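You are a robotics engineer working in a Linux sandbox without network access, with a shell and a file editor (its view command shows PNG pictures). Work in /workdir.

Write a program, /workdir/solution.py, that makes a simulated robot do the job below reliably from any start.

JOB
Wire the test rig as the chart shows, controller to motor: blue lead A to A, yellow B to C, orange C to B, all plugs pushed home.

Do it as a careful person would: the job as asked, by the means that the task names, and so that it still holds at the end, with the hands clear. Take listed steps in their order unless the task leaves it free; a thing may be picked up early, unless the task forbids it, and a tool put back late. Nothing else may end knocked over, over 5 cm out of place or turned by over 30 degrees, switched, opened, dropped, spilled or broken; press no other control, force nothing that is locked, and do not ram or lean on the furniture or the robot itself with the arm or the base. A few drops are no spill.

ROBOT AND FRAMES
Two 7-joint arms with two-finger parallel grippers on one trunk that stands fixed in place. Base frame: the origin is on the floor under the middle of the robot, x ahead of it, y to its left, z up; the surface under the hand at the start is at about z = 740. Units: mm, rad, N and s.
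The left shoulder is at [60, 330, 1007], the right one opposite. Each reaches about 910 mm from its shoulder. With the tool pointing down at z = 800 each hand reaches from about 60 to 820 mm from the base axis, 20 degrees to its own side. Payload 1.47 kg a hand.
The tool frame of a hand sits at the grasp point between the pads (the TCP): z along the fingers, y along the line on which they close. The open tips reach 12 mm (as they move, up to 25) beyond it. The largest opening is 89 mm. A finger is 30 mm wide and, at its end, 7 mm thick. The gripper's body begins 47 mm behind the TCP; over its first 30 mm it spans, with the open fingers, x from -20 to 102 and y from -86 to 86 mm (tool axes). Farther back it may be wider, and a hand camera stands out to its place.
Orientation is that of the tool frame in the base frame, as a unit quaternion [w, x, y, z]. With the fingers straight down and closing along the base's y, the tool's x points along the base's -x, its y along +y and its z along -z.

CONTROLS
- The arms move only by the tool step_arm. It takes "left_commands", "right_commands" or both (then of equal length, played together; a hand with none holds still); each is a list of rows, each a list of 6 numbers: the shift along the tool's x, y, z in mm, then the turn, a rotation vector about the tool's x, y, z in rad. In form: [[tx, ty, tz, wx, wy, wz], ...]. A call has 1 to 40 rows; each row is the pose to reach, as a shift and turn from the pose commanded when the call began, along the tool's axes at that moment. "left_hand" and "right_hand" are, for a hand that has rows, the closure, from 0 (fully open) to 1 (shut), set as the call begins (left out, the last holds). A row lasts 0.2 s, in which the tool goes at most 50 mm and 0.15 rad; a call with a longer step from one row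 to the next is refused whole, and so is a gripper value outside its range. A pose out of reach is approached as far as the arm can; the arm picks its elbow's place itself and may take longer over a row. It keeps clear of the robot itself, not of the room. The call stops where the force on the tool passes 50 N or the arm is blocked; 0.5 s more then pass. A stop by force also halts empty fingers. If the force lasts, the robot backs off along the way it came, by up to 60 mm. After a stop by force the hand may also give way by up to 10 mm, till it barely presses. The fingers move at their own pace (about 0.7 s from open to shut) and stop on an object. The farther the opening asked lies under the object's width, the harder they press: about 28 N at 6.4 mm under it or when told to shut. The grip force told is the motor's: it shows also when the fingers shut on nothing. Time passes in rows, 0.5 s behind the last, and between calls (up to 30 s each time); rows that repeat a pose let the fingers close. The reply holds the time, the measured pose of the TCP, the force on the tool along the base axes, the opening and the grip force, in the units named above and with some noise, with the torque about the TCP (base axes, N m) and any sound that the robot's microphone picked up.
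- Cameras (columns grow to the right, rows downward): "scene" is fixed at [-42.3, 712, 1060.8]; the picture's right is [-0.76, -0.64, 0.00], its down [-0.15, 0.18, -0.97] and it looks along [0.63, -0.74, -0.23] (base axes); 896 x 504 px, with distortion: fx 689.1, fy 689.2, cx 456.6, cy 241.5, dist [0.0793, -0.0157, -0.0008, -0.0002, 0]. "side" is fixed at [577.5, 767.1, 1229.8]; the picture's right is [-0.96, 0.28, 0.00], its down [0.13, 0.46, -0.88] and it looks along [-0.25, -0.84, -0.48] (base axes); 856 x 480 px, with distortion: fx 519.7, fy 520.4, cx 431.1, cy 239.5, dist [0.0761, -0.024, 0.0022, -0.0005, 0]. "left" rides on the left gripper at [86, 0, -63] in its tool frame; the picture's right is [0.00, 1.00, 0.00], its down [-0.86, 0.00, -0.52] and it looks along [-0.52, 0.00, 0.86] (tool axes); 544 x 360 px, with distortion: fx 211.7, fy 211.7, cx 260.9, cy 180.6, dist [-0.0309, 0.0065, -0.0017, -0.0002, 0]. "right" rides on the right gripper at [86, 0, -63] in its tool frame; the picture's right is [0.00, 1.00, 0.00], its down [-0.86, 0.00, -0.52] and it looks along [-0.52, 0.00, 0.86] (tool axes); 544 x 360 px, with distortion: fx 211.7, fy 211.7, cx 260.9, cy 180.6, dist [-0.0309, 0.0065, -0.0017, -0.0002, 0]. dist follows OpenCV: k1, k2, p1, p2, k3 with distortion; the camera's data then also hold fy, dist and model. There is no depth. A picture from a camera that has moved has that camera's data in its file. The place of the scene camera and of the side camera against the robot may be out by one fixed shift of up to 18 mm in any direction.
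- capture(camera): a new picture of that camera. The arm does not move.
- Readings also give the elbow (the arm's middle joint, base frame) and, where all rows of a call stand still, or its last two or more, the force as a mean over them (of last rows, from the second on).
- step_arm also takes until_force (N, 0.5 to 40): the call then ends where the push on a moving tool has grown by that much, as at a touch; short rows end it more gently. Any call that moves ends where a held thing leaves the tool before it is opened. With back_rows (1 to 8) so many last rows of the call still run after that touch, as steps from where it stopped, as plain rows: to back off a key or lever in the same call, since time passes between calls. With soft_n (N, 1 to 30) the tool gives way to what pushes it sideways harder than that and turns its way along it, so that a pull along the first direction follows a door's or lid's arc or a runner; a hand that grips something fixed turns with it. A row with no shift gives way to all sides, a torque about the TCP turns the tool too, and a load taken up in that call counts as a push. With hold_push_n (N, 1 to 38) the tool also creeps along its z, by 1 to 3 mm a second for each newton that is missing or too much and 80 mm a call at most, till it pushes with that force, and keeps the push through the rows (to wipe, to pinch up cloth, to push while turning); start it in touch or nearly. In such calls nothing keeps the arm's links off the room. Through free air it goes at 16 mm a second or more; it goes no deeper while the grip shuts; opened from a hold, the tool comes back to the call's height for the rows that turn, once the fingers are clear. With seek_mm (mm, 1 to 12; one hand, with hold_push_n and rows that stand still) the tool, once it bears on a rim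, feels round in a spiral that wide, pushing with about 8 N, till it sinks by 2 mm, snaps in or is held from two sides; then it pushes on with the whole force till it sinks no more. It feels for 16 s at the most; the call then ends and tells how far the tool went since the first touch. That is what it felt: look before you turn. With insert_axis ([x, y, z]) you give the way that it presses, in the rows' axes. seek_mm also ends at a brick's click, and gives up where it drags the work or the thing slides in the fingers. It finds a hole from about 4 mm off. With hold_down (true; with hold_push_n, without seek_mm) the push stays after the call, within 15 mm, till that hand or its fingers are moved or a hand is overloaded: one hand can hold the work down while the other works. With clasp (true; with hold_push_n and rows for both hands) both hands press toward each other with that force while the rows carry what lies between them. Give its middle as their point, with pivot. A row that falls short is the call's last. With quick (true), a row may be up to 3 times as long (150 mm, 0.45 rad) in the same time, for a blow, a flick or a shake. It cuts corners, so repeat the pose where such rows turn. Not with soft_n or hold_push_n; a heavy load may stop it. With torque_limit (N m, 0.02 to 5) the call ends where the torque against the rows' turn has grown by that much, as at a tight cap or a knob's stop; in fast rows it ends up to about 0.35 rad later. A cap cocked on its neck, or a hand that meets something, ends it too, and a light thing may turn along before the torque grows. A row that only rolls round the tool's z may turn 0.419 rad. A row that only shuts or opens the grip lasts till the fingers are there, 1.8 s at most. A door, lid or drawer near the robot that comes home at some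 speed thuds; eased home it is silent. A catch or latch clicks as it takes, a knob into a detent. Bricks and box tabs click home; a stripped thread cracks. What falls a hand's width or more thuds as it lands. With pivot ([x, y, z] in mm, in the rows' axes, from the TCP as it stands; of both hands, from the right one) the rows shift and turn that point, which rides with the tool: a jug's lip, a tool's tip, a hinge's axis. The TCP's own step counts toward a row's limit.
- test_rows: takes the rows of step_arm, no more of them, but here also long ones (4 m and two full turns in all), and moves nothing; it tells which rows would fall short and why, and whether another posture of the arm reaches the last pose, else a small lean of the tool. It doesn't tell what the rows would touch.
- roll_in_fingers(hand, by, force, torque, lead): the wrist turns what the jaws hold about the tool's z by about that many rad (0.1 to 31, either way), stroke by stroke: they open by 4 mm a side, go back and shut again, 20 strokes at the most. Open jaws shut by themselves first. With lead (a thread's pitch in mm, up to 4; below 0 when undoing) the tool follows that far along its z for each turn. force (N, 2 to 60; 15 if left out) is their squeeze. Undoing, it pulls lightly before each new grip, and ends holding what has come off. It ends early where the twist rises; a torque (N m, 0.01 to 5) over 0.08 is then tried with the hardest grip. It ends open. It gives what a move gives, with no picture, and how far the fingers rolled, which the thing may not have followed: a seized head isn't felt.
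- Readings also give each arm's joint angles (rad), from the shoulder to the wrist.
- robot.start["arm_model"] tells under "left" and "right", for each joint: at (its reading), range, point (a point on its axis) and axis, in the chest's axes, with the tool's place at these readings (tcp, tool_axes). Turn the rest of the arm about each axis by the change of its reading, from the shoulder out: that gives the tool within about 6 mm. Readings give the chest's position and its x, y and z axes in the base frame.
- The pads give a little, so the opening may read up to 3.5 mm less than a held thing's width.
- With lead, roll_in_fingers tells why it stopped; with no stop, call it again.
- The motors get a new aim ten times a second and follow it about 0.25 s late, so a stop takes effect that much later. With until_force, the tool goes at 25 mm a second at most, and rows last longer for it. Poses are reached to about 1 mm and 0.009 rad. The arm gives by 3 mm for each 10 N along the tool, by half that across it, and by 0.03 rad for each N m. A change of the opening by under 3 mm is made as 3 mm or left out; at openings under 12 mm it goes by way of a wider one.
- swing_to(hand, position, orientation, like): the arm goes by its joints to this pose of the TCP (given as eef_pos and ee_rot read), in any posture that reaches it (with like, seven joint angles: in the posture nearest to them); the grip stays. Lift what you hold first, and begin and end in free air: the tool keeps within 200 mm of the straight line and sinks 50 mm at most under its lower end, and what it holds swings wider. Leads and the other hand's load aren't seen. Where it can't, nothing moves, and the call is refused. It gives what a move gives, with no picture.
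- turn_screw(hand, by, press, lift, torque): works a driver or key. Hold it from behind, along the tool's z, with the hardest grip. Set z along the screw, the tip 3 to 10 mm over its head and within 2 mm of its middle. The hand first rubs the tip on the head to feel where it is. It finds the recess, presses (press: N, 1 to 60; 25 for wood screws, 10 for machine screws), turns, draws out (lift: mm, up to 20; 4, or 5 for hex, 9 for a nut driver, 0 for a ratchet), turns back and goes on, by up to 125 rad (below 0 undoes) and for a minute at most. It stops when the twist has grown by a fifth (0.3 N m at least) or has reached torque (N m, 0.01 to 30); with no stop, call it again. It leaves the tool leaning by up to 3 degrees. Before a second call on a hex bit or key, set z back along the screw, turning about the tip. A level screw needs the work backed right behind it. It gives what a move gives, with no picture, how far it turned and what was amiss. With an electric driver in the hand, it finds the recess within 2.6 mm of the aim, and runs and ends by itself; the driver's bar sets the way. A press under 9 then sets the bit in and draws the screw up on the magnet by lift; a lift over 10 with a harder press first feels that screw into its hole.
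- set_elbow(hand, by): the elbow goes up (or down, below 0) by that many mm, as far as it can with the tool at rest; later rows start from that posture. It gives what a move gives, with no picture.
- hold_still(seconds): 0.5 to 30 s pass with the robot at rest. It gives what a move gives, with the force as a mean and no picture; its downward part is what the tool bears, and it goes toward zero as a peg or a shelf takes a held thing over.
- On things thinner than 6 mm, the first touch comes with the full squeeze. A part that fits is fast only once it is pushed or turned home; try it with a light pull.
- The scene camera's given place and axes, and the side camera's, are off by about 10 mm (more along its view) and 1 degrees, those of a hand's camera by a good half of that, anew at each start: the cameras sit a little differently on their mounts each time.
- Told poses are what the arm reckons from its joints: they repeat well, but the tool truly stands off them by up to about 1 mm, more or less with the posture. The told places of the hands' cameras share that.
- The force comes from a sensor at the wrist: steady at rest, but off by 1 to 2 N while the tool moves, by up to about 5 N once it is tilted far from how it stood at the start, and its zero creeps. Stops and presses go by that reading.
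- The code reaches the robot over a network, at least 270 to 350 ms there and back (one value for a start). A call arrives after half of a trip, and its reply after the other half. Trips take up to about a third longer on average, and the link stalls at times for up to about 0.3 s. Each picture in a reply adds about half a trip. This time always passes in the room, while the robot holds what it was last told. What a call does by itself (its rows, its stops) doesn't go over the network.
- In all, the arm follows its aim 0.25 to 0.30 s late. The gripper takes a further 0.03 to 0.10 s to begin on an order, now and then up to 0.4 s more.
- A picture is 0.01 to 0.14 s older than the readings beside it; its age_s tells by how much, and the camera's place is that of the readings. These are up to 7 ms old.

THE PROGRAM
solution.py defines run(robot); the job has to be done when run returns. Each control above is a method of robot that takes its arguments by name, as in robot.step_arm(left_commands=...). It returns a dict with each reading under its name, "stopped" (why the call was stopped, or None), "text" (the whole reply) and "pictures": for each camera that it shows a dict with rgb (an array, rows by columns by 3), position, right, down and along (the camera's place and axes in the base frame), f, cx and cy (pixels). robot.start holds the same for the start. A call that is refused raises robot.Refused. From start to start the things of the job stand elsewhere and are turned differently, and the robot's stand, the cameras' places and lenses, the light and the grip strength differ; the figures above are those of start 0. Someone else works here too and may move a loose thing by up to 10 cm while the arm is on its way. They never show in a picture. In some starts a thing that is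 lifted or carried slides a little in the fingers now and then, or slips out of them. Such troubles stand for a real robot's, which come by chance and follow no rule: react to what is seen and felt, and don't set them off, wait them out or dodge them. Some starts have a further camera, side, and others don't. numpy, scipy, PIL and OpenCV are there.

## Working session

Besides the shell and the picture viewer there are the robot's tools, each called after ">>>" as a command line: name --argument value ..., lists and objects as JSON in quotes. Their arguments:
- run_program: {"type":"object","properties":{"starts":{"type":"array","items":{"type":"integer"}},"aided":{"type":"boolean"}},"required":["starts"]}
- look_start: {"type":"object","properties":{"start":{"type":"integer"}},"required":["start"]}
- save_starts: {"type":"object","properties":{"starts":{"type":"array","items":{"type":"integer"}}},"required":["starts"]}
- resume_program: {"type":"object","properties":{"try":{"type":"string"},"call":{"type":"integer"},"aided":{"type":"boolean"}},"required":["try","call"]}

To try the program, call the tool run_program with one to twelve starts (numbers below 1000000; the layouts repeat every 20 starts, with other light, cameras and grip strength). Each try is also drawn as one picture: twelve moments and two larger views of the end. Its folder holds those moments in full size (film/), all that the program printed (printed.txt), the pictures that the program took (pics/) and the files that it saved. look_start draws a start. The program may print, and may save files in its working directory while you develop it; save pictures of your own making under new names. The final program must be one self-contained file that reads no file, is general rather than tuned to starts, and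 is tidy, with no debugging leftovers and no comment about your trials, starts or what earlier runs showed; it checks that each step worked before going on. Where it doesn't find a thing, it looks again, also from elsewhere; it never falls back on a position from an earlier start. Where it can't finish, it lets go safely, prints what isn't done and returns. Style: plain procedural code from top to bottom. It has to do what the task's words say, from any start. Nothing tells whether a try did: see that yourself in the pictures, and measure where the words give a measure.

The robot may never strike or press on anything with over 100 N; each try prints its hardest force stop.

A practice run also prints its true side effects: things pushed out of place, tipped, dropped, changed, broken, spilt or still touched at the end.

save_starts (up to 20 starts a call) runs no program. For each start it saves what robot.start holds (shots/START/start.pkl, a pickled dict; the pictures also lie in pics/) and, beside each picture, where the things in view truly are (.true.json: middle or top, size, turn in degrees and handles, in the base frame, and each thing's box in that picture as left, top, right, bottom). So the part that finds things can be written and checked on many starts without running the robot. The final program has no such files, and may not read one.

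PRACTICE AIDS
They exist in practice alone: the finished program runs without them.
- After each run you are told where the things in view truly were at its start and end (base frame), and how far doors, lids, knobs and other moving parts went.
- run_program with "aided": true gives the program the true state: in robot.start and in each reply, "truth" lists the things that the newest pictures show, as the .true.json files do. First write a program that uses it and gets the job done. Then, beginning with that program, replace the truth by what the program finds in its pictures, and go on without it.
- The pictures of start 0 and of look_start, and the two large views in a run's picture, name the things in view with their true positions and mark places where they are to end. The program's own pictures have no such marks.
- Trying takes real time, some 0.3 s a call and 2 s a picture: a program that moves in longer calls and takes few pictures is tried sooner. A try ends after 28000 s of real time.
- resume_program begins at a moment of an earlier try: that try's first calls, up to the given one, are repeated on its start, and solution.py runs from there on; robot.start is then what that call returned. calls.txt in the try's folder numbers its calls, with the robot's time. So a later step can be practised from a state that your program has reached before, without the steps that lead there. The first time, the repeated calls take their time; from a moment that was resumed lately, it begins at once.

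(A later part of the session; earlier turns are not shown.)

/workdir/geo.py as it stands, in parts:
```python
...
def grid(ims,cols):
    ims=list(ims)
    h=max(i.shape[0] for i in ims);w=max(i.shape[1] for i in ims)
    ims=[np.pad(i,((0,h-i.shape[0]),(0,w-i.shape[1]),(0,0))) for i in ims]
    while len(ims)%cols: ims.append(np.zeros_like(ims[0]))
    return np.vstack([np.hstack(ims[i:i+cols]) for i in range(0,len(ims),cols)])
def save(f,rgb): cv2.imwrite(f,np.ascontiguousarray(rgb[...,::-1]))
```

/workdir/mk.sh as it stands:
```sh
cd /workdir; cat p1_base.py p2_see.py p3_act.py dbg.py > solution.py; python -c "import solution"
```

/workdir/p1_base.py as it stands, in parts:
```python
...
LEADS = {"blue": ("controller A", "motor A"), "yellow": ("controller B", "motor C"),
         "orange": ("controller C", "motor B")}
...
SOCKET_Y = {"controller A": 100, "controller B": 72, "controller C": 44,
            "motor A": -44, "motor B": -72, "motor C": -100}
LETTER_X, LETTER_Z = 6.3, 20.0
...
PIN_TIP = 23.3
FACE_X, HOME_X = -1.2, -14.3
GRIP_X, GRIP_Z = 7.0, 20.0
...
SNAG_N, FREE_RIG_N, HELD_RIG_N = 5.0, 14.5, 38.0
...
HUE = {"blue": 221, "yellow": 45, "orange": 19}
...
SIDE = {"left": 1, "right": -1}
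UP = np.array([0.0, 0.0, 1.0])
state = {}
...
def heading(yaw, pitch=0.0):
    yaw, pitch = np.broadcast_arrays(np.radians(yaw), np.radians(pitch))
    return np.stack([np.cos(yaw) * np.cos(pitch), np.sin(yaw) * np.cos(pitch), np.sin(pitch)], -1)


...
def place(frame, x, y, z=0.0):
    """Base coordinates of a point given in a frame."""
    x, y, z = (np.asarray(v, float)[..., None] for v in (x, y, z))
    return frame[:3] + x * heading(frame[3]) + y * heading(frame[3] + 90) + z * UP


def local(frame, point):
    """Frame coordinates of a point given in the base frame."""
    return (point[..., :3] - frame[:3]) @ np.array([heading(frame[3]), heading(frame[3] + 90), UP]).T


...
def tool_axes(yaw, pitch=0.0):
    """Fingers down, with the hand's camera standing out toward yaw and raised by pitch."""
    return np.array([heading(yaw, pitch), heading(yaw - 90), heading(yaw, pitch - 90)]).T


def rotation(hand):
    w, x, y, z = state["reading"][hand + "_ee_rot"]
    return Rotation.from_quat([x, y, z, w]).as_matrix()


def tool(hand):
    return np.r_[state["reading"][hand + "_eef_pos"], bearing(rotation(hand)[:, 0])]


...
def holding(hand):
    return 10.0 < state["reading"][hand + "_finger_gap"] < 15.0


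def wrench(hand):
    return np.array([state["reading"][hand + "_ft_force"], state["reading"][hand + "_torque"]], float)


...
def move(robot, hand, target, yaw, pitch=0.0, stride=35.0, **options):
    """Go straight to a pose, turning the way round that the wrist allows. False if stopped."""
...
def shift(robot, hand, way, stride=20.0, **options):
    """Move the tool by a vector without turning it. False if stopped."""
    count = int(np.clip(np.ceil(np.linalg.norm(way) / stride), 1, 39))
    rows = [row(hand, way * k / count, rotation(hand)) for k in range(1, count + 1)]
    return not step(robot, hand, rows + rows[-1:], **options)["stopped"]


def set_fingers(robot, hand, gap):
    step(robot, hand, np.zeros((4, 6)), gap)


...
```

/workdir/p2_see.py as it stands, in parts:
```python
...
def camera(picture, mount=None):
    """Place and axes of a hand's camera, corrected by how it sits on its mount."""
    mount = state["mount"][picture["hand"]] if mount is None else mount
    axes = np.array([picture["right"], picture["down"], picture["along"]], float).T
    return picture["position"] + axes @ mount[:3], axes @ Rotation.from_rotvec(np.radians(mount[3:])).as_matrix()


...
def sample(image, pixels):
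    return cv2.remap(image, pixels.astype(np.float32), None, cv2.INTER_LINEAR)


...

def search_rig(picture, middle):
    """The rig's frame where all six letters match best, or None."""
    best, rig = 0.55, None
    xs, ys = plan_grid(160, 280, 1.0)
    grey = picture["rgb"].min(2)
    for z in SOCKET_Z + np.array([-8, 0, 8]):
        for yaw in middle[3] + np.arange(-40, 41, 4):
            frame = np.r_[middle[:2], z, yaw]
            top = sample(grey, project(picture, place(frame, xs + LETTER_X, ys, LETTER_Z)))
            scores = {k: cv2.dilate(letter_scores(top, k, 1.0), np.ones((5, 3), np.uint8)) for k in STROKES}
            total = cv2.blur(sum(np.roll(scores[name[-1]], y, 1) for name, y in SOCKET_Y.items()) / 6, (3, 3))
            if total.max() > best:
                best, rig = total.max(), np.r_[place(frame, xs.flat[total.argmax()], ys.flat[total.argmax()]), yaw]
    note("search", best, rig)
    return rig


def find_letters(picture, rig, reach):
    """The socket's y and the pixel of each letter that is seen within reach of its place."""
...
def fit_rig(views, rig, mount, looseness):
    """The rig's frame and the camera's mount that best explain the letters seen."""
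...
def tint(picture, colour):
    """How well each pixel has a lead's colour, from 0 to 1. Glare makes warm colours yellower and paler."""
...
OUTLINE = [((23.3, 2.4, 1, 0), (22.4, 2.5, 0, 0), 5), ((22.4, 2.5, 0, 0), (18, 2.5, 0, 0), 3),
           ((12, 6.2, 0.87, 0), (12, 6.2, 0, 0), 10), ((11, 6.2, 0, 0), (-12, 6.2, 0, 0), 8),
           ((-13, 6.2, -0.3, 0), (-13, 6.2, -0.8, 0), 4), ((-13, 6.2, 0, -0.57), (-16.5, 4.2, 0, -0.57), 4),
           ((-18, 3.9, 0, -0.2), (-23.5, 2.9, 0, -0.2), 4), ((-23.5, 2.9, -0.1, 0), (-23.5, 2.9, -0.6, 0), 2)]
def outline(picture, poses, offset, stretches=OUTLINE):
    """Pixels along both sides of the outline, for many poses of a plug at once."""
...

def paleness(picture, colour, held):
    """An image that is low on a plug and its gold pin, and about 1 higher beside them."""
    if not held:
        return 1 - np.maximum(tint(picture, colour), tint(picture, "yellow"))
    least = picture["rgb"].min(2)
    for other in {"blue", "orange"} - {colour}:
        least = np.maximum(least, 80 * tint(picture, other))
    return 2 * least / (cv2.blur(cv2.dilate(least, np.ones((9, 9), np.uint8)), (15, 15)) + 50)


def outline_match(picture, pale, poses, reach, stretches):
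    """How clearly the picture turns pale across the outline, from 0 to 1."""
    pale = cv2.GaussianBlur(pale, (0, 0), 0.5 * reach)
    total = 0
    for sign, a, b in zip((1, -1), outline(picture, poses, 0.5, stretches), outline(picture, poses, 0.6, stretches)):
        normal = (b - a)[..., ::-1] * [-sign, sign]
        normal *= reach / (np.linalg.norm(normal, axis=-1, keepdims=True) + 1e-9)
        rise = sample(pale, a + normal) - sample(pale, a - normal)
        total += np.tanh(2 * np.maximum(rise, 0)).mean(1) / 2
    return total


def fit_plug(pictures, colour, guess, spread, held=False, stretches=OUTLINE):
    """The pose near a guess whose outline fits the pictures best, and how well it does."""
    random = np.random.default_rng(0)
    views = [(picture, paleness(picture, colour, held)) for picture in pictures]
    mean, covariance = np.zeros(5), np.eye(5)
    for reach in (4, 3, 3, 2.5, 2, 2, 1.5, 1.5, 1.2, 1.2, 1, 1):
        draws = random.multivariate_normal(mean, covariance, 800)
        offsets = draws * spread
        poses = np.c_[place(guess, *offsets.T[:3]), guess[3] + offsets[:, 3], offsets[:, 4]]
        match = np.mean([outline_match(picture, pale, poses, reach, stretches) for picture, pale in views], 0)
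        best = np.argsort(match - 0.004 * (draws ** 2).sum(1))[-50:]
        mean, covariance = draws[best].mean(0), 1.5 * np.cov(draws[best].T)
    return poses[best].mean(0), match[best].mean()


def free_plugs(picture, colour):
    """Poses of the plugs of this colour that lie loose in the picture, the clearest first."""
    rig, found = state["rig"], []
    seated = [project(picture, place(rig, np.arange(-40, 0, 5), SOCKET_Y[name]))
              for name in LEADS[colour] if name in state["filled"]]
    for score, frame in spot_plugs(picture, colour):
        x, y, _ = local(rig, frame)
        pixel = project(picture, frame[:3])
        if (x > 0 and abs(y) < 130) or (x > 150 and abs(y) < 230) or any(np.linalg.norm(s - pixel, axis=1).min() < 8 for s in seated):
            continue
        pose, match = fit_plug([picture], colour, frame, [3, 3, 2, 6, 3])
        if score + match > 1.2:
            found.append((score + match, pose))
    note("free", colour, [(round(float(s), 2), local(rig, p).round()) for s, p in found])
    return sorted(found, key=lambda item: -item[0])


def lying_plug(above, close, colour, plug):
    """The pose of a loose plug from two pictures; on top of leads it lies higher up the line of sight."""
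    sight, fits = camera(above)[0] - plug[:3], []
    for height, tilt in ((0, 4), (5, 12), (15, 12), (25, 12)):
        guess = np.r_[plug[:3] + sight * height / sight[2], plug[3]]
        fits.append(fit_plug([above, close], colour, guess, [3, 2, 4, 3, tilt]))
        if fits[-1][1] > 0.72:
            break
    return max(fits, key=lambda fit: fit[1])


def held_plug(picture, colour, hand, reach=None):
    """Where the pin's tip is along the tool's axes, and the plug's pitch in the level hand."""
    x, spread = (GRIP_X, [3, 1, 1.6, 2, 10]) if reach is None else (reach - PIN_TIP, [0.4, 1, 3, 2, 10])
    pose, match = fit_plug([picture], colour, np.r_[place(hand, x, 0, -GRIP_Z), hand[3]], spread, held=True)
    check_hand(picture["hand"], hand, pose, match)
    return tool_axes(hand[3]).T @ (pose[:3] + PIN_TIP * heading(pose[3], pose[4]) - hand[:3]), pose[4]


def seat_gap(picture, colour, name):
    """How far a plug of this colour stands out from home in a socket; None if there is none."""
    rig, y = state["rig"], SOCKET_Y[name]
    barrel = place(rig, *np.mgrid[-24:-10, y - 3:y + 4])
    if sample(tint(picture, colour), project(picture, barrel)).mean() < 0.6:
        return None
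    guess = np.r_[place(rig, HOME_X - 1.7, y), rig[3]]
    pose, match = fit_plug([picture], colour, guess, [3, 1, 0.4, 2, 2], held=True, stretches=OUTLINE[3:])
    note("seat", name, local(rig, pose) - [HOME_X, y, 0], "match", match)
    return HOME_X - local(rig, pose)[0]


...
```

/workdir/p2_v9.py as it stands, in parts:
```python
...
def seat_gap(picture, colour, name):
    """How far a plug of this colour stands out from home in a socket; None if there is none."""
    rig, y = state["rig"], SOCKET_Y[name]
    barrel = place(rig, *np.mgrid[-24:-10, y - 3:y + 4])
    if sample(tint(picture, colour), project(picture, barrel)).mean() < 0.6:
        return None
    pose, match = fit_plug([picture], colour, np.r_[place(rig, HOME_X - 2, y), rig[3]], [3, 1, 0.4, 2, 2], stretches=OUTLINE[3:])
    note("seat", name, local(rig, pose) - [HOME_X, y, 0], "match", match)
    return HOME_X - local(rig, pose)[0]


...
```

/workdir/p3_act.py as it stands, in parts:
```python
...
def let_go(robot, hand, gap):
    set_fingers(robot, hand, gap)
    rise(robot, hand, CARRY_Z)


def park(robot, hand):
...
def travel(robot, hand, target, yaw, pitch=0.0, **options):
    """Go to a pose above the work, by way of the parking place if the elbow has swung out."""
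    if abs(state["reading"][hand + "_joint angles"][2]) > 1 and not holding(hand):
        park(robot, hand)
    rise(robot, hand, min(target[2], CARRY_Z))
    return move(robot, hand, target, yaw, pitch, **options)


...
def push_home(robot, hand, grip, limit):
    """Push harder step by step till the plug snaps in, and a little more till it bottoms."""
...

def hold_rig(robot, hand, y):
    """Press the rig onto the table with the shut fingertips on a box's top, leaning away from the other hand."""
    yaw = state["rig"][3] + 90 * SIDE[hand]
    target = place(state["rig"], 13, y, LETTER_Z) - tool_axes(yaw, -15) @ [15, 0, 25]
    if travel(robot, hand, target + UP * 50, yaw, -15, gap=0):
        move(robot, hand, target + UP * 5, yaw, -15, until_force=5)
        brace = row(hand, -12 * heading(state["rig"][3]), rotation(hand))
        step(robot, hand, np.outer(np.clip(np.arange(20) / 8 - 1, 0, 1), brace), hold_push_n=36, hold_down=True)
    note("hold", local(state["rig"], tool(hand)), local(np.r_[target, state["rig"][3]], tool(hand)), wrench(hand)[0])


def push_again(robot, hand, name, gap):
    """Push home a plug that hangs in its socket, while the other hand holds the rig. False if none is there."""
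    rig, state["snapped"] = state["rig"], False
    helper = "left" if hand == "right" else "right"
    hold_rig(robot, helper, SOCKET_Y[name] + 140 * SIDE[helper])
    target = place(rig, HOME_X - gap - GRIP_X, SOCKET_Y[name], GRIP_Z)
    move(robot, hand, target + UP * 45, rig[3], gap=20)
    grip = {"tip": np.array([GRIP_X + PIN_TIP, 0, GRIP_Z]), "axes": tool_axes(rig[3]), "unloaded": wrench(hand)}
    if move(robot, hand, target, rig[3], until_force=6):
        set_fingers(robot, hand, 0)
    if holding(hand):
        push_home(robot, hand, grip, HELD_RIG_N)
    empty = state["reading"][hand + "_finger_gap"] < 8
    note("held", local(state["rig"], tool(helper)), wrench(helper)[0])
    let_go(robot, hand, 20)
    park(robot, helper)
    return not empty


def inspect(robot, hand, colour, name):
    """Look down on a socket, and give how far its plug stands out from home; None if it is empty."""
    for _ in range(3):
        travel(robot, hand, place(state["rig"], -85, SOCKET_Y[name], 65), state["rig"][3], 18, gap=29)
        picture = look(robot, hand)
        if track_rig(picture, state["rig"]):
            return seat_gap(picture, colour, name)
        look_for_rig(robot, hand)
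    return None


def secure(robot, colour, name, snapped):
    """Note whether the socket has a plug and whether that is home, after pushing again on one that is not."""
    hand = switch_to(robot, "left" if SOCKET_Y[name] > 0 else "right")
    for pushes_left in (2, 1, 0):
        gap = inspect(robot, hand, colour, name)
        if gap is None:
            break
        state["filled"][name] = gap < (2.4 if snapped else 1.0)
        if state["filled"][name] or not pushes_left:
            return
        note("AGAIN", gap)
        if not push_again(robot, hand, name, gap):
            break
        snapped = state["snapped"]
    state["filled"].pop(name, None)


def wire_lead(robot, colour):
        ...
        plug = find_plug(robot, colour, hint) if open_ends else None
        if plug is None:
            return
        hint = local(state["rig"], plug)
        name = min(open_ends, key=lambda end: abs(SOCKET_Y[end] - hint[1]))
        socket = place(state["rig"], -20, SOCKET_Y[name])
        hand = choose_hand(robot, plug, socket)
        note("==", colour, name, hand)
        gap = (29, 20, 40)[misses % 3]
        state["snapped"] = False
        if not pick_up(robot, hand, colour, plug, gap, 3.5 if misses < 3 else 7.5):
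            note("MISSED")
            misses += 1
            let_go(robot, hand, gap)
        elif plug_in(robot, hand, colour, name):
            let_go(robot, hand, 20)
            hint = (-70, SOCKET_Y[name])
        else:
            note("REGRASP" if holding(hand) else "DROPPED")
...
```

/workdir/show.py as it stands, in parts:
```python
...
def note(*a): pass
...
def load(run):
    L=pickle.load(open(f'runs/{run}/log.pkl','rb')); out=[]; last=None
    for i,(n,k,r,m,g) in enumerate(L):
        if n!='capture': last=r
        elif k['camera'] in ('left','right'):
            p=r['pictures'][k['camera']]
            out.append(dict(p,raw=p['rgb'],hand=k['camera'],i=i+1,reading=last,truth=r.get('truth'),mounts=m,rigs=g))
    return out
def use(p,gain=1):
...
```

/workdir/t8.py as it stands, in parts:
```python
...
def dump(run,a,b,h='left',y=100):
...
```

View /workdir/v/a.png

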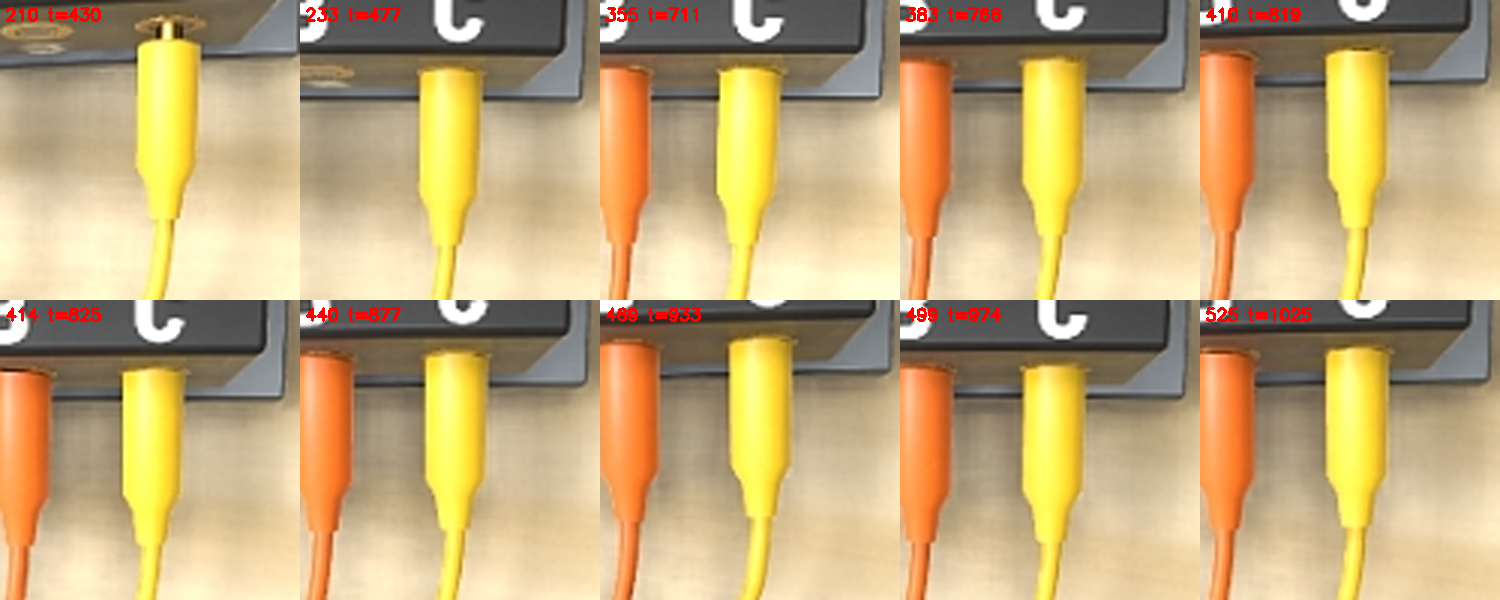

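```bash
cd /workdir && cat > t19.py <<'E'
from show import *
import glob,os
D=[]
for d in sorted(glob.glob('runs/01[015]_*')):
    run=os.path.basename(d)
    for p in load(run):
        state['reading']=p['reading']; h=p['hand']
        if not p['truth'] or abs(np.degrees(np.arcsin(rotation(h)[2,0]))-18)>2: continue
        q=use(p); rig=p['rigs']; L=find_letters(q,rig,12)
        if len(L)<3: continue
        rig=fit_rig([(q,L)],rig,state['mount'][h],1e-4)[0]
        name=min(SOCKET_Y,key=lambda n:abs(SOCKET_Y[n]-local(rig,tool(h))[1])); c=[c for c in LEADS if name in LEADS[c]][0]
        R=[t for t in p['truth'] if t['name']=='motor test rig']
        Pl=[t for t in p['truth'] if t['name']==c+' bullet plug' and np.linalg.norm(local(rig,np.array(t['centre']))-[-16,SOCKET_Y[name],0])<12]
        gap=None if not(R and Pl) else (np.array(R[0]['centre'])-Pl[0]['centre'])@heading(rig[3])-64.6
        D.append(dict(run=run,p={k:v for k,v in p.items() if k not in('rgb','truth')},rig=rig,name=name,c=c,gap=gap))
for d in D: d['p']['reading']={k:v for k,v in d['p']['reading'].items() if k!='pictures'}
pickle.dump(D,open('seat.pkl','wb')); print(len(D),sum(d['gap'] is None for d in D))
E
python t19.py; cat > t20.py <<'E'
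from show import *
import show
np.set_printoptions(precision=1,suppress=True,linewidth=200)
D=[d for d in pickle.load(open('seat.pkl','rb')) if d['gap'] is not None]
old=paleness
def chroma(picture,colour,held):
    c=np.ptp(picture['rgb'],axis=2)
    return -1.5*c/(cv2.blur(cv2.dilate(c,np.ones((15,15),np.uint8)),(15,15))+20)
def sat(picture,colour,held):
    rgb=picture['rgb']; return -2.5*np.ptp(rgb,axis=2)/(rgb.max(2)+40)
def tin(picture,colour,held): return 1-tint(picture,colour)
V={'chroma_all':(chroma,OUTLINE[2:]),'chroma_rear':(chroma,OUTLINE[3:]),'sat_rear':(sat,OUTLINE[3:]),'sat_all':(sat,OUTLINE[2:]),'tint_all':(tin,OUTLINE[2:]),'tint_rear':(tin,OUTLINE[3:])}
for k in sys.argv[2:]:
    show.paleness=V[k][0]; out=[]
    for d in D:
        q=use(d['p'],float(sys.argv[1])); rig=d['rig']; y=SOCKET_Y[d['name']]
        pose,m=fit_plug([q],d['c'],np.r_[place(rig,HOME_X-1.7,y),rig[3]],[3,1,.4,2,2],held=True,stretches=V[k][1])
        out.append((HOME_X-local(rig,pose)[0],m))
    out=np.array(out); print(k)
    for c in HUE:
        hm=np.array([d['c']==c and d['gap']<2 for d in D]); un=np.array([d['c']==c and d['gap']>=2 for d in D])
        print('  ',c,'home',np.percentile(out[hm,0],[0,5,50,95,100]),'out',np.percentile(out[un,0],[0,10,50,100]),'match %.2f %.2f'%(out[hm,1].min(),np.median(out[hm,1])))
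E
(python t20.py 1 chroma_all chroma_rear tint_all > v/g1.txt 2>&1 & python t20.py 1 sat_all sat_rear tint_rear > v/g2.txt 2>&1; wait); cat v/g1.txt v/g2.txt
```

```text
303 3
chroma_all
   blue home [-0.7 -0.6 -0.4 -0.3 -0.1] out [2.5 3.  3.4 4.1] match 0.62 0.70
   yellow home [-0.8 -0.7 -0.5 -0.3 -0.2] out [3.3 3.3 3.6 4.3] match 0.55 0.63
   orange home [-0.9 -0.7 -0.5 -0.4 -0.2] out [3.4 3.7 4.2 5.9] match 0.58 0.65
chroma_rear
   blue home [-1.7 -1.6 -1.3 -0.9 -0.9] out [1.8 2.2 3.  3.6] match 0.72 0.76
   yellow home [-0.4 -0.3 -0.1  0.1  0.2] out [3.3 3.5 3.8 4.7] match 0.57 0.66
   orange home [-0.4 -0.3 -0.1  0.1  0.3] out [3.5 3.9 4.5 6. ] match 0.60 0.68
tint_all
   blue home [-0.4 -0.4 -0.2 -0.1  0.1] out [2.7 3.3 3.7 4.5] match 0.56 0.76
   yellow home [-2.9 -2.  -1.3 -0.9 -0.8] out [2.8 3.  3.3 4.4] match 0.35 0.59
   orange home [-2.9 -2.  -1.2 -0.9 -0.2] out [2.7 3.5 4.  5.7] match 0.42 0.64
sat_all
   blue home [-0.6 -0.5 -0.3 -0.2 -0.1] out [2.7 3.1 3.5 4.3] match 0.78 0.84
   yellow home [-1.4 -1.1 -0.9 -0.7 -0.5] out [3.1 3.2 3.6 4.6] match 0.55 0.68
   orange home [-1.  -0.9 -0.8 -0.6 -0.5] out [3.3 3.6 4.  5.7] match 0.61 0.73
sat_rear
   blue home [-1.3 -1.2 -0.9 -0.5 -0.5] out [2.2 2.6 3.5 4.1] match 0.82 0.86
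   yellow home [0.1 0.1 0.4 0.8 1. ] out [3.7 3.9 4.2 5.3] match 0.63 0.75
   orange home [-0.   0.1  0.3  0.6  0.7] out [3.9 4.2 4.9 6.3] match 0.67 0.78
tint_rear
   blue home [-1.5 -1.3 -0.8 -0.4 -0.3] out [2.1 2.8 3.5 4.1] match 0.65 0.80
   yellow home [0.5 0.7 1.1 1.7 2. ] out [4.3 4.4 5.3 6.2] match 0.70 0.77
   orange home [0.2 0.5 0.9 1.5 1.5] out [4.5 4.8 5.7 7.1] match 0.68 0.78
```

```bash
cd /workdir && grep -v "push \[" runs/015_start17/notes.txt | sed -n '/== yellow motor C/,/== orange/p' | cut -c1-200 | head -34; python - <<'E'
exec(open('/workdir/show.py').read())
P=load('015_start17'); ims=[]
for t in (396.5,402,431,436.5,471,476.5):
    p=min(P,key=lambda p:abs(p['reading']['time_s']-t)); im=p['raw'].copy(); cv2.putText(im,'t=%.0f'%p['reading']['time_s'],(5,350),0,.6,(255,0,0),2); ims.append(im)
save('v/a.png',grid(ims,3))
E
```

```text
 392.9 == yellow motor C left
 397.4 free yellow [(1.83, array([-93., 201., -23.]))]
 402.9 table yellow at [-93.34 201.63 -27.84] yaw 57.61 pitch -0.45 match 0.76 | TRUE off [-1.37  0.09 -2.16] -1.05 0
 408.8 touch [-7.33 -0.64 23.74] 
 408.8 MISSED
 419.7 rig 3 [-1.98 -0.43 -0.01] -0.21 0.04
 427.1 free yellow [(1.73, array([-91., 202., -23.]))]
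 427.1 == yellow motor C left
 431.4 free yellow [(1.82, array([-92., 202., -23.]))]
 436.8 table yellow at [-92.13 201.73 -20.13] yaw 57.72 pitch 10.97 match 0.72 | TRUE off [-1.35  0.05 -9.86] -0.94 0
 443.9 touch [-7.67  0.29 15.84] HANGING
   [214 step_arm t=447.8] ['stopped in row 4 (left hand): the held thing left the tool; the commanded pose is now the measured one']
 447.8 MISSED
 467.4 free yellow [(1.7, array([-88., 201., -24.]))]
 467.4 == yellow motor C left
 471.9 free yellow [(1.81, array([-90., 200., -24.]))]
 477.2 table yellow at [-89.68 200.59 -27.5 ] yaw 58.73 pitch 0.28 match 0.78 | TRUE off [-1.04  0.6  -2.54] -1.0 0
 482.8 touch [-7.08  0.41 22.46] 
   [234 step_arm t=489.3] ['stopped in row 1 (left hand): the held thing left the tool; the commanded pose is now the measured one']
 489.3  lift
 489.3 DROPPED
 508.8 free yellow [(1.85, array([-64., 184., -24.]))]
 508.8 == yellow motor C left
 512.9 free yellow [(1.87, array([-64., 184., -25.]))]
 518.3 table yellow at [-64.28 184.17 -28.52] yaw 44.9 pitch -0.05 match 0.8 | TRUE off [-1.62 -0.13 -1.54] -0.16 0
 524.8 touch [-7.52 -0.92 16.76] 
 547.3 rig 3 [ 1.67  0.66 -0.03] -0.17 0.15
 550.8 hand left [  6.27   0.56 -20.57] pitch -0.94 match 0.75 gap 12.3 | TRUE [  6.18   0.52 -19.  ] 1
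 556.5 reach 0.99
 557.8 hand left [  7.14   0.53 -19.63] pitch 0.13 match 0.74 gap 12.3 | TRUE [  6.18   0.52 -19.  ] 1
   [272 step_arm t=573.4] ['heard: snap']
 593.6 rig 3 [-0.09 -1.05  0.12] 0.62 0.05
 593.6 seat motor C [-0.85  0.8  -0.04] match 0.5
 601.6 free orange []
```

View /workdir/v/a.png

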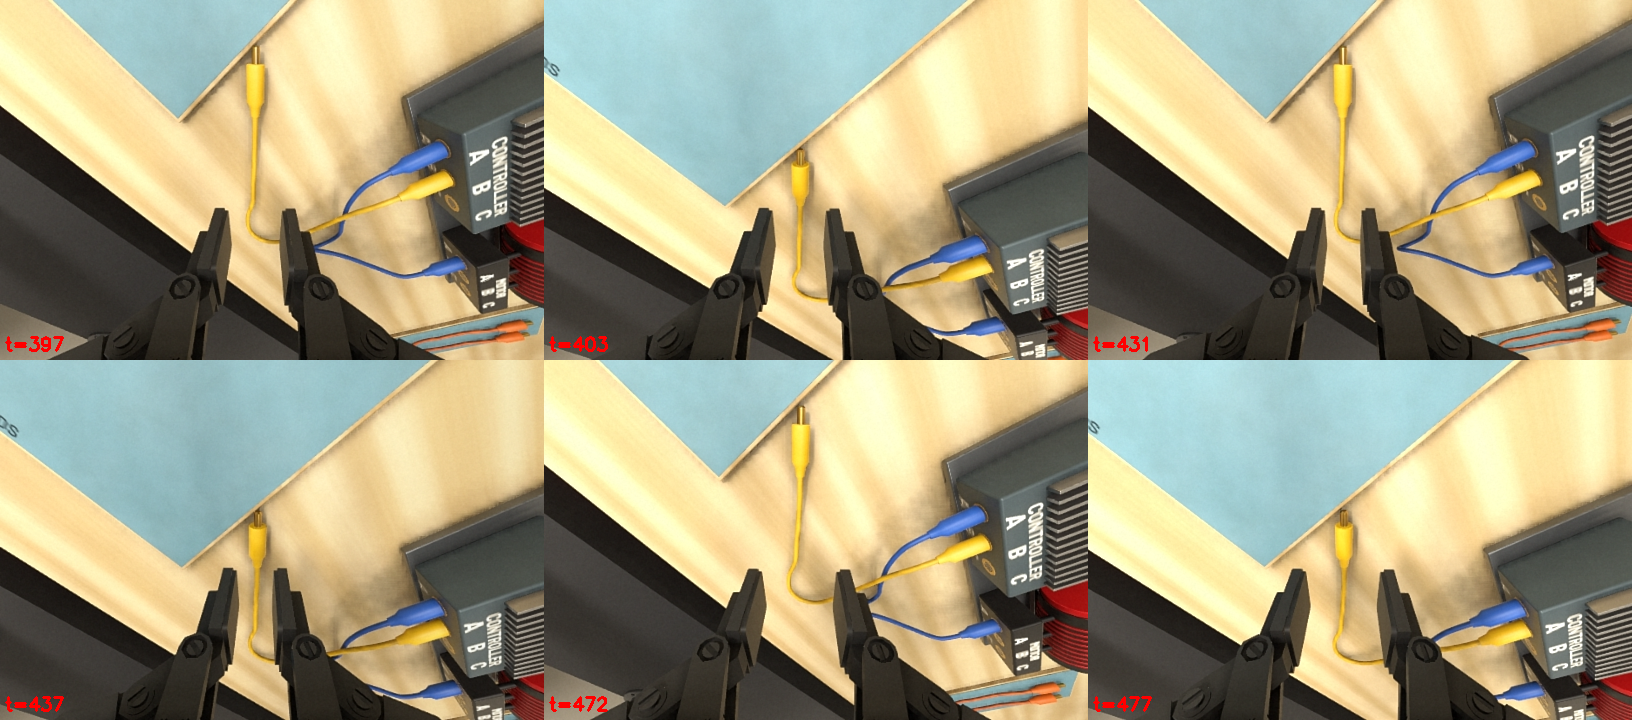

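```bash
cd /workdir && python - <<'E'
def sub(fn, a, b):
    s=open(fn).read(); assert s.count(a)==1,(fn,a,s.count(a)); open(fn,'w').write(s.replace(a,b))
def cut(fn,a,b,new):
    s=open(fn).read(); i=s.index(a); j=s.index(b,i); open(fn,'w').write(s[:i]+new+s[j:])
sub('p1_base.py','-1.2, -14.3','-1.2, -13.8')
f='p2_see.py'; g='p1_base.py' if 'def search_rig' in open('p1_base.py').read() else f
sub(g,'SOCKET_Z + np.array([-8, 0, 8])','SOCKET_Z + np.arange(-24, 25, 6)')
cut(f,'def paleness','def outline_match','''# Images that are low on a plug and about 1 higher beside it

def loose_contrast(picture, colour):
    return 1 - np.maximum(tint(picture, colour), tint(picture, "yellow"))


def held_contrast(picture, colour):
    least = picture["rgb"].min(2)
    for other in {"blue", "orange"} - {colour}:
        least = np.maximum(least, 80 * tint(picture, other))
    return 2 * least / (cv2.blur(cv2.dilate(least, np.ones((9, 9), np.uint8)), (15, 15)) + 50)


def seated_contrast(picture):
    chroma = np.ptp(picture["rgb"], axis=2)
    return -1.5 * chroma / (cv2.blur(cv2.dilate(chroma, np.ones((15, 15), np.uint8)), (15, 15)) + 20)


''')
cut(f,'def outline_match','def fit_plug','''def outline_match(picture, contrast, poses, reach, stretches):
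    """How clearly the contrast image rises across the outline, from 0 to 1."""
    contrast = cv2.GaussianBlur(contrast, (0, 0), 0.5 * reach)
    total = 0
    for sign, a, b in zip((1, -1), outline(picture, poses, 0.5, stretches), outline(picture, poses, 0.6, stretches)):
        normal = (b - a)[..., ::-1] * [-sign, sign]
        normal *= reach / (np.linalg.norm(normal, axis=-1, keepdims=True) + 1e-9)
        edge = sample(contrast, a + normal) - sample(contrast, a - normal)
        total += np.tanh(2 * np.maximum(edge, 0)).mean(1) / 2
    return total


''')
sub(f,'''def fit_plug(pictures, colour, guess, spread, held=False, stretches=OUTLINE):
    """The pose near a guess whose outline fits the pictures best, and how well it does."""''','''def fit_plug(views, guess, spread, stretches=OUTLINE):
    """The pose near a guess whose outline best fits pairs of picture and contrast image, and how well it does."""''')
sub(f,'''    views = [(picture, paleness(picture, colour, held)) for picture in pictures]
''','')
sub(f,'[outline_match(picture, pale, poses, reach, stretches) for picture, pale in views]','[outline_match(*view, poses, reach, stretches) for view in views]')
sub(f,'fit_plug([picture], colour, frame, [3, 3, 2, 6, 3])','fit_plug([(picture, loose_contrast(picture, colour))], frame, [3, 3, 2, 6, 3])')
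cut(f,'    sight, fits = camera(above)','def held_plug','''    views = [(picture, loose_contrast(picture, colour)) for picture in (above, close)]
    sight, fits = camera(above)[0] - plug[:3], []
    for height, tilt, doubt in ((0, 4, 0), (5, 12, 0.05), (15, 12, 0.05), (25, 12, 0.05)):
        pose, match = fit_plug(views, np.r_[plug[:3] + sight * height / sight[2], plug[3]], [3, 2, 4, 3, tilt])
        fits.append((pose, match - doubt))
        if match > 0.72:
            break
    return max(fits, key=lambda fit: fit[1])


''')
sub(f,'''    pose, match = fit_plug([picture], colour, np.r_[place(hand, x, 0, -GRIP_Z), hand[3]], spread, held=True)
''','''    guess = np.r_[place(hand, x, 0, -GRIP_Z), hand[3]]
    pose, match = fit_plug([(picture, held_contrast(picture, colour))], guess, spread)
''')
sub(f,'HOME_X - 1.7, y)','HOME_X - 2, y)')
sub(f,'fit_plug([picture], colour, guess, [3, 1, 0.4, 2, 2], held=True, stretches=OUTLINE[3:])','fit_plug([(picture, seated_contrast(picture))], guess, [3, 1, 0.4, 2, 2], OUTLINE[2:])')
sub(f,'.mean() < 0.6:','.mean() < 0.5:')
f='p3_act.py'
cut(f,'def hold_rig','def inspect','''def hold_rig(robot, hand, y):
    """Press the rig down with the shut fingertips on a box's top, leaning away from the other hand."""
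    rig = state["rig"]
    yaw = rig[3] + 90 * SIDE[hand]
    target = place(rig, 13, y, LETTER_Z) - tool_axes(yaw, -15) @ [15, 0, 25]
    if not travel(robot, hand, target + UP * 50, yaw, -15, gap=0):
        return False
    unloaded = wrench(hand)[0]
    if move(robot, hand, target - UP * 6, yaw, -15, stride=10, until_force=4) or tool(hand)[2] > target[2] + 5:
        return False
    for _ in range(10):
        missing = 36 * UP + 5 * heading(rig[3]) - (wrench(hand)[0] - unloaded)
        if np.linalg.norm(missing) < 6 or not shift(robot, hand, -np.clip(0.25 * missing, -3.5, 3.5)):
            break
        note("hold", local(np.r_[target, rig[3]], tool(hand)), wrench(hand)[0] - unloaded)
    return (wrench(hand)[0] - unloaded)[2] > 15


def push_again(robot, hand, name, gap):
    """Push home a plug that hangs in its socket, while the other hand holds the rig. False if none is there."""
    rig, helper = state["rig"], "left" if hand == "right" else "right"
    target = place(rig, HOME_X - gap - GRIP_X, SOCKET_Y[name], GRIP_Z)
    if hold_rig(robot, helper, SOCKET_Y[name] + 140 * SIDE[helper]) and move(robot, hand, target + UP * 45, rig[3], gap=20):
        grip = {"tip": np.array([GRIP_X + PIN_TIP, 0, GRIP_Z]), "axes": tool_axes(rig[3]), "unloaded": wrench(hand)}
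        if move(robot, hand, target, rig[3], until_force=6):
            set_fingers(robot, hand, 0)
        if holding(hand):
            push_home(robot, hand, grip, HELD_RIG_N)
    empty = state["reading"][hand + "_finger_gap"] < 8
    note("held", local(state["rig"], tool(helper)), wrench(helper)[0])
    let_go(robot, hand, 20)
    park(robot, helper)
    return not empty


''')
sub(f,'''        state["filled"][name] = gap < (2.4 if snapped else 1.0)''','''        state["filled"][name] = gap < (2.0 if snapped else 0.8)''')
sub(f,'''        note("AGAIN", gap)
        if not''','''        note("AGAIN", gap)
        state["snapped"] = False
        if not''')
sub(f,'gap = (29, 20, 40)[misses % 3]','gap = (23, 18, 34)[misses % 3]')
sub(f,'3.5 if misses < 3 else 7.5','3 if misses < 3 else 7.5')
E
sh mk.sh
```

```text
(no output)
```

>>> run_program --starts '[22,15,38,49,61,76]' --aided true

```text
start 22: the program ran to its end; ended at 1017 s after 497 calls; force stops 0; side effects: none; picture: runs/016_start22/film.png
truly, at the start (base frame, mm): blue phase lead middle [479.0, 233.0, 750.0]; blue bullet plug middle [549.0, 298.0, 753.0], turned -61.0 degrees; blue bullet plug middle [570.0, 259.0, 753.0], turned -60.0 degrees; yellow phase lead middle [435.0, 312.0, 750.0]; yellow bullet plug middle [504.0, 376.0, 753.0], turned -61.0 degrees; yellow bullet plug middle [526.0, 338.0, 753.0], turned -60.0 degrees; orange phase lead middle [488.0, -347.0, 750.0]; orange bullet plug middle [576.0, -313.0, 753.0], turned -82.0 degrees; orange bullet plug middle [583.0, -357.0, 753.0], turned -82.0 degrees; first lead board middle [478.0, 284.0, 743.0], turned -61.0 degrees; motor test rig middle [562.0, -30.0, 774.0], turned -94.0 degrees; second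 lead board middle [513.0, -344.0, 743.0], turned -82.0 degrees
truly, at the end (base frame, mm): blue phase lead middle [433.0, 2.0, 760.0]; blue bullet plug middle [500.0, -72.0, 776.0], turned -94.0 degrees; blue bullet plug middle [505.0, 71.0, 776.0], turned -90.0 degrees; yellow phase lead middle [433.0, -40.0, 767.0]; yellow bullet plug middle [499.0, -128.0, 776.0], turned -95.0 degrees; yellow bullet plug middle [504.0, 43.0, 775.0], turned -92.0 degrees; orange phase lead middle [422.0, -41.0, 772.0]; orange bullet plug middle [500.0, -100.0, 776.0], turned -93.0 degrees; orange bullet plug middle [504.0, 15.0, 775.0], turned -90.0 degrees; first lead board middle [478.0, 284.0, 743.0], turned -61.0 degrees; second lead board middle [513.0, -344.0, 743.0], turned -82.0 degrees; motor test rig middle [567.0, -31.0, 774.0], turned -92.0 degrees
All six plugs are home.
calls 497 min right elbow y -334.9 max left elbow y 332.0
226.9 AGAIN 3.96 | 359.5 AGAIN 4.3 | 502.1 AGAIN 4.16 | 642.9 AGAIN 4.72 | 743.4 RIG LOST 2 | 767.8 RIG LOST 2 | 791.1 RIG LOST 2 | 799.4 REGRASP | 881.0 RIG LOST 2 | 941.3 AGAIN 4.4

start 15: the program ran to its end; ended at 1161 s after 590 calls; force stops 0; side effects: none; picture: runs/016_start15/film.png
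truly, at the start (base frame, mm): blue phase lead middle [436.0, 281.0, 750.0]; blue bullet plug middle [527.0, 308.0, 753.0], turned -87.0 degrees; blue bullet plug middle [529.0, 264.0, 753.0], turned -87.0 degrees; yellow phase lead middle [431.0, 371.0, 750.0]; yellow bullet plug middle [522.0, 398.0, 753.0], turned -87.0 degrees; yellow bullet plug middle [524.0, 354.0, 753.0], turned -87.0 degrees; orange phase lead middle [430.0, -340.0, 750.0]; orange bullet plug middle [524.0, -329.0, 753.0], turned -97.0 degrees; orange bullet plug middle [519.0, -373.0, 753.0], turned -97.0 degrees; first lead board middle [458.0, 327.0, 743.0], turned -87.0 degrees; motor test rig middle [516.0, -18.0, 774.0], turned -91.0 degrees; second lead board middle [455.0, -343.0, 743.0], turned -97.0 degrees; wiring chart middle [742.0, -17.0, 873.0], turned -106.0 degrees
truly, at the end (base frame, mm): blue phase lead middle [386.0, 7.0, 760.0]; blue bullet plug middle [457.0, -62.0, 776.0], turned -91.0 degrees; blue bullet plug middle [454.0, 80.0, 776.0], turned -87.0 degrees; yellow phase lead middle [386.0, -35.0, 766.0]; yellow bullet plug middle [458.0, -119.0, 775.0], turned -91.0 degrees; yellow bullet plug middle [455.0, 52.0, 776.0], turned -87.0 degrees; orange phase lead middle [374.0, -36.0, 774.0]; orange bullet plug middle [453.0, -90.0, 776.0], turned -91.0 degrees; orange bullet plug middle [455.0, 24.0, 776.0], turned -87.0 degrees; second lead board middle [455.0, -343.0, 743.0], turned -97.0 degrees; first lead board middle [458.0, 327.0, 743.0], turned -87.0 degrees; motor test rig middle [521.0, -18.0, 774.0], turned -89.0 degrees
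Not done: orange lead in motor B
calls 590 min right elbow y -346.3 max left elbow y 342.9
223.9 AGAIN 4.12 | 361.4 AGAIN 4.33 | 395.0 AGAIN 4.34 | 518.7 AGAIN 4.66 | 660.4 AGAIN 4.02 | 696.4 AGAIN 4.06 | 821.3 AGAIN 4.51 | 887.5 AGAIN 4.11 | 922.7 AGAIN 4.18 | 970.8 AGAIN 4.2 | 1006.0 AGAIN 4.23 | 1079.5 AGAIN 4.28 | 1113.6 AGAIN 4.31

start 38: the program ran to its end; ended at 743 s after 364 calls; force stops 0; side effects: none; picture: runs/016_start38/film.png
truly, at the start (base frame, mm): blue phase lead middle [428.0, 248.0, 750.0]; blue bullet plug middle [522.0, 253.0, 753.0], turned -101.0 degrees; blue bullet plug middle [514.0, 210.0, 753.0], turned -100.0 degrees; yellow phase lead middle [444.0, 337.0, 750.0]; yellow bullet plug middle [539.0, 341.0, 753.0], turned -101.0 degrees; yellow bullet plug middle [531.0, 298.0, 753.0], turned -100.0 degrees; orange phase lead middle [441.0, -350.0, 750.0]; orange bullet plug middle [518.0, -295.0, 753.0], turned -68.0 degrees; orange bullet plug middle [534.0, -336.0, 753.0], turned -68.0 degrees; first lead board middle [460.0, 288.0, 743.0], turned -101.0 degrees; motor test rig middle [507.0, 13.0, 774.0], turned -101.0 degrees; second lead board middle [463.0, -341.0, 743.0], turned -68.0 degrees; wiring chart middle [744.0, 12.0, 873.0], turned -98.0 degrees
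truly, at the end (base frame, mm): blue phase lead middle [380.0, 65.0, 760.0]; blue bullet plug middle [435.0, -18.0, 776.0], turned -103.0 degrees; blue bullet plug middle [462.0, 122.0, 776.0], turned -99.0 degrees; yellow phase lead middle [373.0, 24.0, 767.0]; yellow bullet plug middle [425.0, -73.0, 776.0], turned -103.0 degrees; yellow bullet plug middle [457.0, 95.0, 776.0], turned -99.0 degrees; orange phase lead middle [362.0, 24.0, 773.0]; orange bullet plug middle [430.0, -45.0, 776.0], turned -102.0 degrees; orange bullet plug middle [452.0, 68.0, 776.0], turned -100.0 degrees; second lead board middle [464.0, -341.0, 743.0], turned -68.0 degrees; first lead board middle [460.0, 288.0, 743.0], turned -101.0 degrees; motor test rig middle [507.0, 13.0, 774.0], turned -101.0 degrees
All six plugs are home.
calls 364 min right elbow y -353.1 max left elbow y 339.1
574.0 AGAIN 4.64 | 609.4 AGAIN 4.6 | 651.2 AGAIN 4.63

start 49: the program ran to its end; ended at 800 s after 414 calls; force stops 0; side effects: none; picture: runs/016_start49/film.png
truly, at the start (base frame, mm): blue phase lead middle [477.0, 281.0, 750.0]; blue bullet plug middle [568.0, 306.0, 753.0], turned -88.0 degrees; blue bullet plug middle [570.0, 262.0, 753.0], turned -88.0 degrees; yellow phase lead middle [474.0, 371.0, 750.0]; yellow bullet plug middle [565.0, 396.0, 753.0], turned -88.0 degrees; yellow bullet plug middle [567.0, 352.0, 753.0], turned -88.0 degrees; orange phase lead middle [505.0, -370.0, 750.0]; orange bullet plug middle [579.0, -311.0, 753.0], turned -64.0 degrees; orange bullet plug middle [598.0, -351.0, 753.0], turned -64.0 degrees; motor test rig middle [560.0, -52.0, 774.0], turned -89.0 degrees; second lead board middle [528.0, -360.0, 743.0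], turned -64.0 degrees; first lead board middle [500.0, 327.0, 743.0], turned -88.0 degrees; wiring chart middle [792.0, -6.0, 873.0], turned -95.0 degrees
truly, at the end (base frame, mm): blue phase lead middle [430.0, -34.0, 759.0]; blue bullet plug middle [503.0, -100.0, 776.0], turned -88.0 degrees; blue bullet plug middle [494.0, 43.0, 776.0], turned -84.0 degrees; yellow phase lead middle [429.0, -72.0, 768.0]; yellow bullet plug middle [506.0, -155.0, 776.0], turned -89.0 degrees; yellow bullet plug middle [496.0, 15.0, 776.0], turned -85.0 degrees; orange phase lead middle [422.0, -79.0, 778.0]; orange bullet plug middle [505.0, -128.0, 776.0], turned -87.0 degrees; orange bullet plug middle [498.0, -13.0, 776.0], turned -86.0 degrees; first lead board middle [500.0, 327.0, 743.0], turned -88.0 degrees; second lead board middle [528.0, -360.0, 743.0], turned -64.0 degrees; motor test rig middle [565.0, -52.0, 774.0], turned -86.0 degrees
All six plugs are home.
calls 414 min right elbow y -334.9 max left elbow y 341.0
220.9 AGAIN 4.28 | 445.8 AGAIN 4.24 | 584.9 AGAIN 4.56 | 720.6 AGAIN 4.43

start 61: the program ran to its end; ended at 808 s after 416 calls; force stops 0; side effects: none; picture: runs/016_start61/film.png
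truly, at the start (base frame, mm): blue phase lead middle [440.0, 359.0, 750.0]; blue bullet plug middle [534.0, 351.0, 753.0], turned -108.0 degrees; blue bullet plug middle [521.0, 309.0, 753.0], turned -108.0 degrees; yellow phase lead middle [468.0, 444.0, 750.0]; yellow bullet plug middle [562.0, 436.0, 753.0], turned -108.0 degrees; yellow bullet plug middle [549.0, 394.0, 753.0], turned -108.0 degrees; orange phase lead middle [412.0, -264.0, 750.0]; orange bullet plug middle [505.0, -249.0, 753.0], turned -95.0 degrees; orange bullet plug middle [502.0, -293.0, 753.0], turned -94.0 degrees; first lead board middle [477.0, 394.0, 743.0], turned -108.0 degrees; motor test rig middle [522.0, 96.0, 774.0], turned -93.0 degrees; wiring chart middle [744.0, 65.0, 873.0], turned -88.0 degrees; second lead board middle [436.0, -266.0, 743.0], turned -95.0 degrees
truly, at the end (base frame, mm): blue phase lead middle [394.0, 125.0, 764.0]; blue bullet plug middle [460.0, 55.0, 776.0], turned -93.0 degrees; blue bullet plug middle [464.0, 197.0, 776.0], turned -89.0 degrees; yellow phase lead middle [389.0, 90.0, 764.0]; yellow bullet plug middle [459.0, -1.0, 776.0], turned -93.0 degrees; yellow bullet plug middle [463.0, 170.0, 775.0], turned -91.0 degrees; orange phase lead middle [381.0, 82.0, 774.0]; orange bullet plug middle [460.0, 26.0, 776.0], turned -92.0 degrees; orange bullet plug middle [463.0, 142.0, 775.0], turned -90.0 degrees; second lead board middle [436.0, -266.0, 743.0], turned -95.0 degrees; first lead board middle [477.0, 394.0, 743.0], turned -108.0 degrees; motor test rig middle [526.0, 96.0, 774.0], turned -91.0 degrees
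All six plugs are home.
calls 416 min right elbow y -323.2 max left elbow y 347.2
222.7 AGAIN 4.54 | 358.6 AGAIN 4.87 | 502.4 AGAIN 4.46 | 644.8 AGAIN 4.79

start 76: the program ran to its end; ended at 912 s after 476 calls; force stops 0; side effects: none; picture: runs/016_start76/film.png
truly, at the start (base frame, mm): blue phase lead middle [444.0, 239.0, 750.0]; blue bullet plug middle [538.0, 237.0, 753.0], turned -105.0 degrees; blue bullet plug middle [527.0, 194.0, 753.0], turned -105.0 degrees; yellow phase lead middle [467.0, 327.0, 750.0]; yellow bullet plug middle [562.0, 323.0, 753.0], turned -105.0 degrees; yellow bullet plug middle [550.0, 281.0, 753.0], turned -105.0 degrees; orange phase lead middle [444.0, -382.0, 750.0]; orange bullet plug middle [533.0, -349.0, 753.0], turned -83.0 degrees; orange bullet plug middle [538.0, -392.0, 753.0], turned -82.0 degrees; motor test rig middle [511.0, -80.0, 774.0], turned -91.0 degrees; first lead board middle [479.0, 276.0, 743.0], turned -105.0 degrees; second lead board middle [469.0, -379.0, 743.0], turned -82.0 degrees
truly, at the end (base frame, mm): blue phase lead middle [382.0, -56.0, 764.0]; blue bullet plug middle [452.0, -124.0, 776.0], turned -91.0 degrees; blue bullet plug middle [450.0, 19.0, 776.0], turned -87.0 degrees; yellow phase lead middle [379.0, -91.0, 764.0]; yellow bullet plug middle [452.0, -180.0, 776.0], turned -92.0 degrees; yellow bullet plug middle [450.0, -8.0, 775.0], turned -90.0 degrees; orange phase lead middle [371.0, -100.0, 773.0]; orange bullet plug middle [452.0, -152.0, 776.0], turned -90.0 degrees; orange bullet plug middle [450.0, -37.0, 775.0], turned -88.0 degrees; second lead board middle [469.0, -379.0, 743.0], turned -82.0 degrees; first lead board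 middle [479.0, 276.0, 743.0], turned -105.0 degrees; motor test rig middle [516.0, -80.0, 774.0], turned -89.0 degrees
All six plugs are home.
calls 476 min right elbow y -359.1 max left elbow y 329.2
141.9 AGAIN 4.02 | 272.0 AGAIN 4.52 | 408.0 AGAIN 4.82 | 550.2 AGAIN 3.91 | 688.6 AGAIN 4.85 | 810.2 SEEK 2.15 | 830.5 AGAIN 7.58
```

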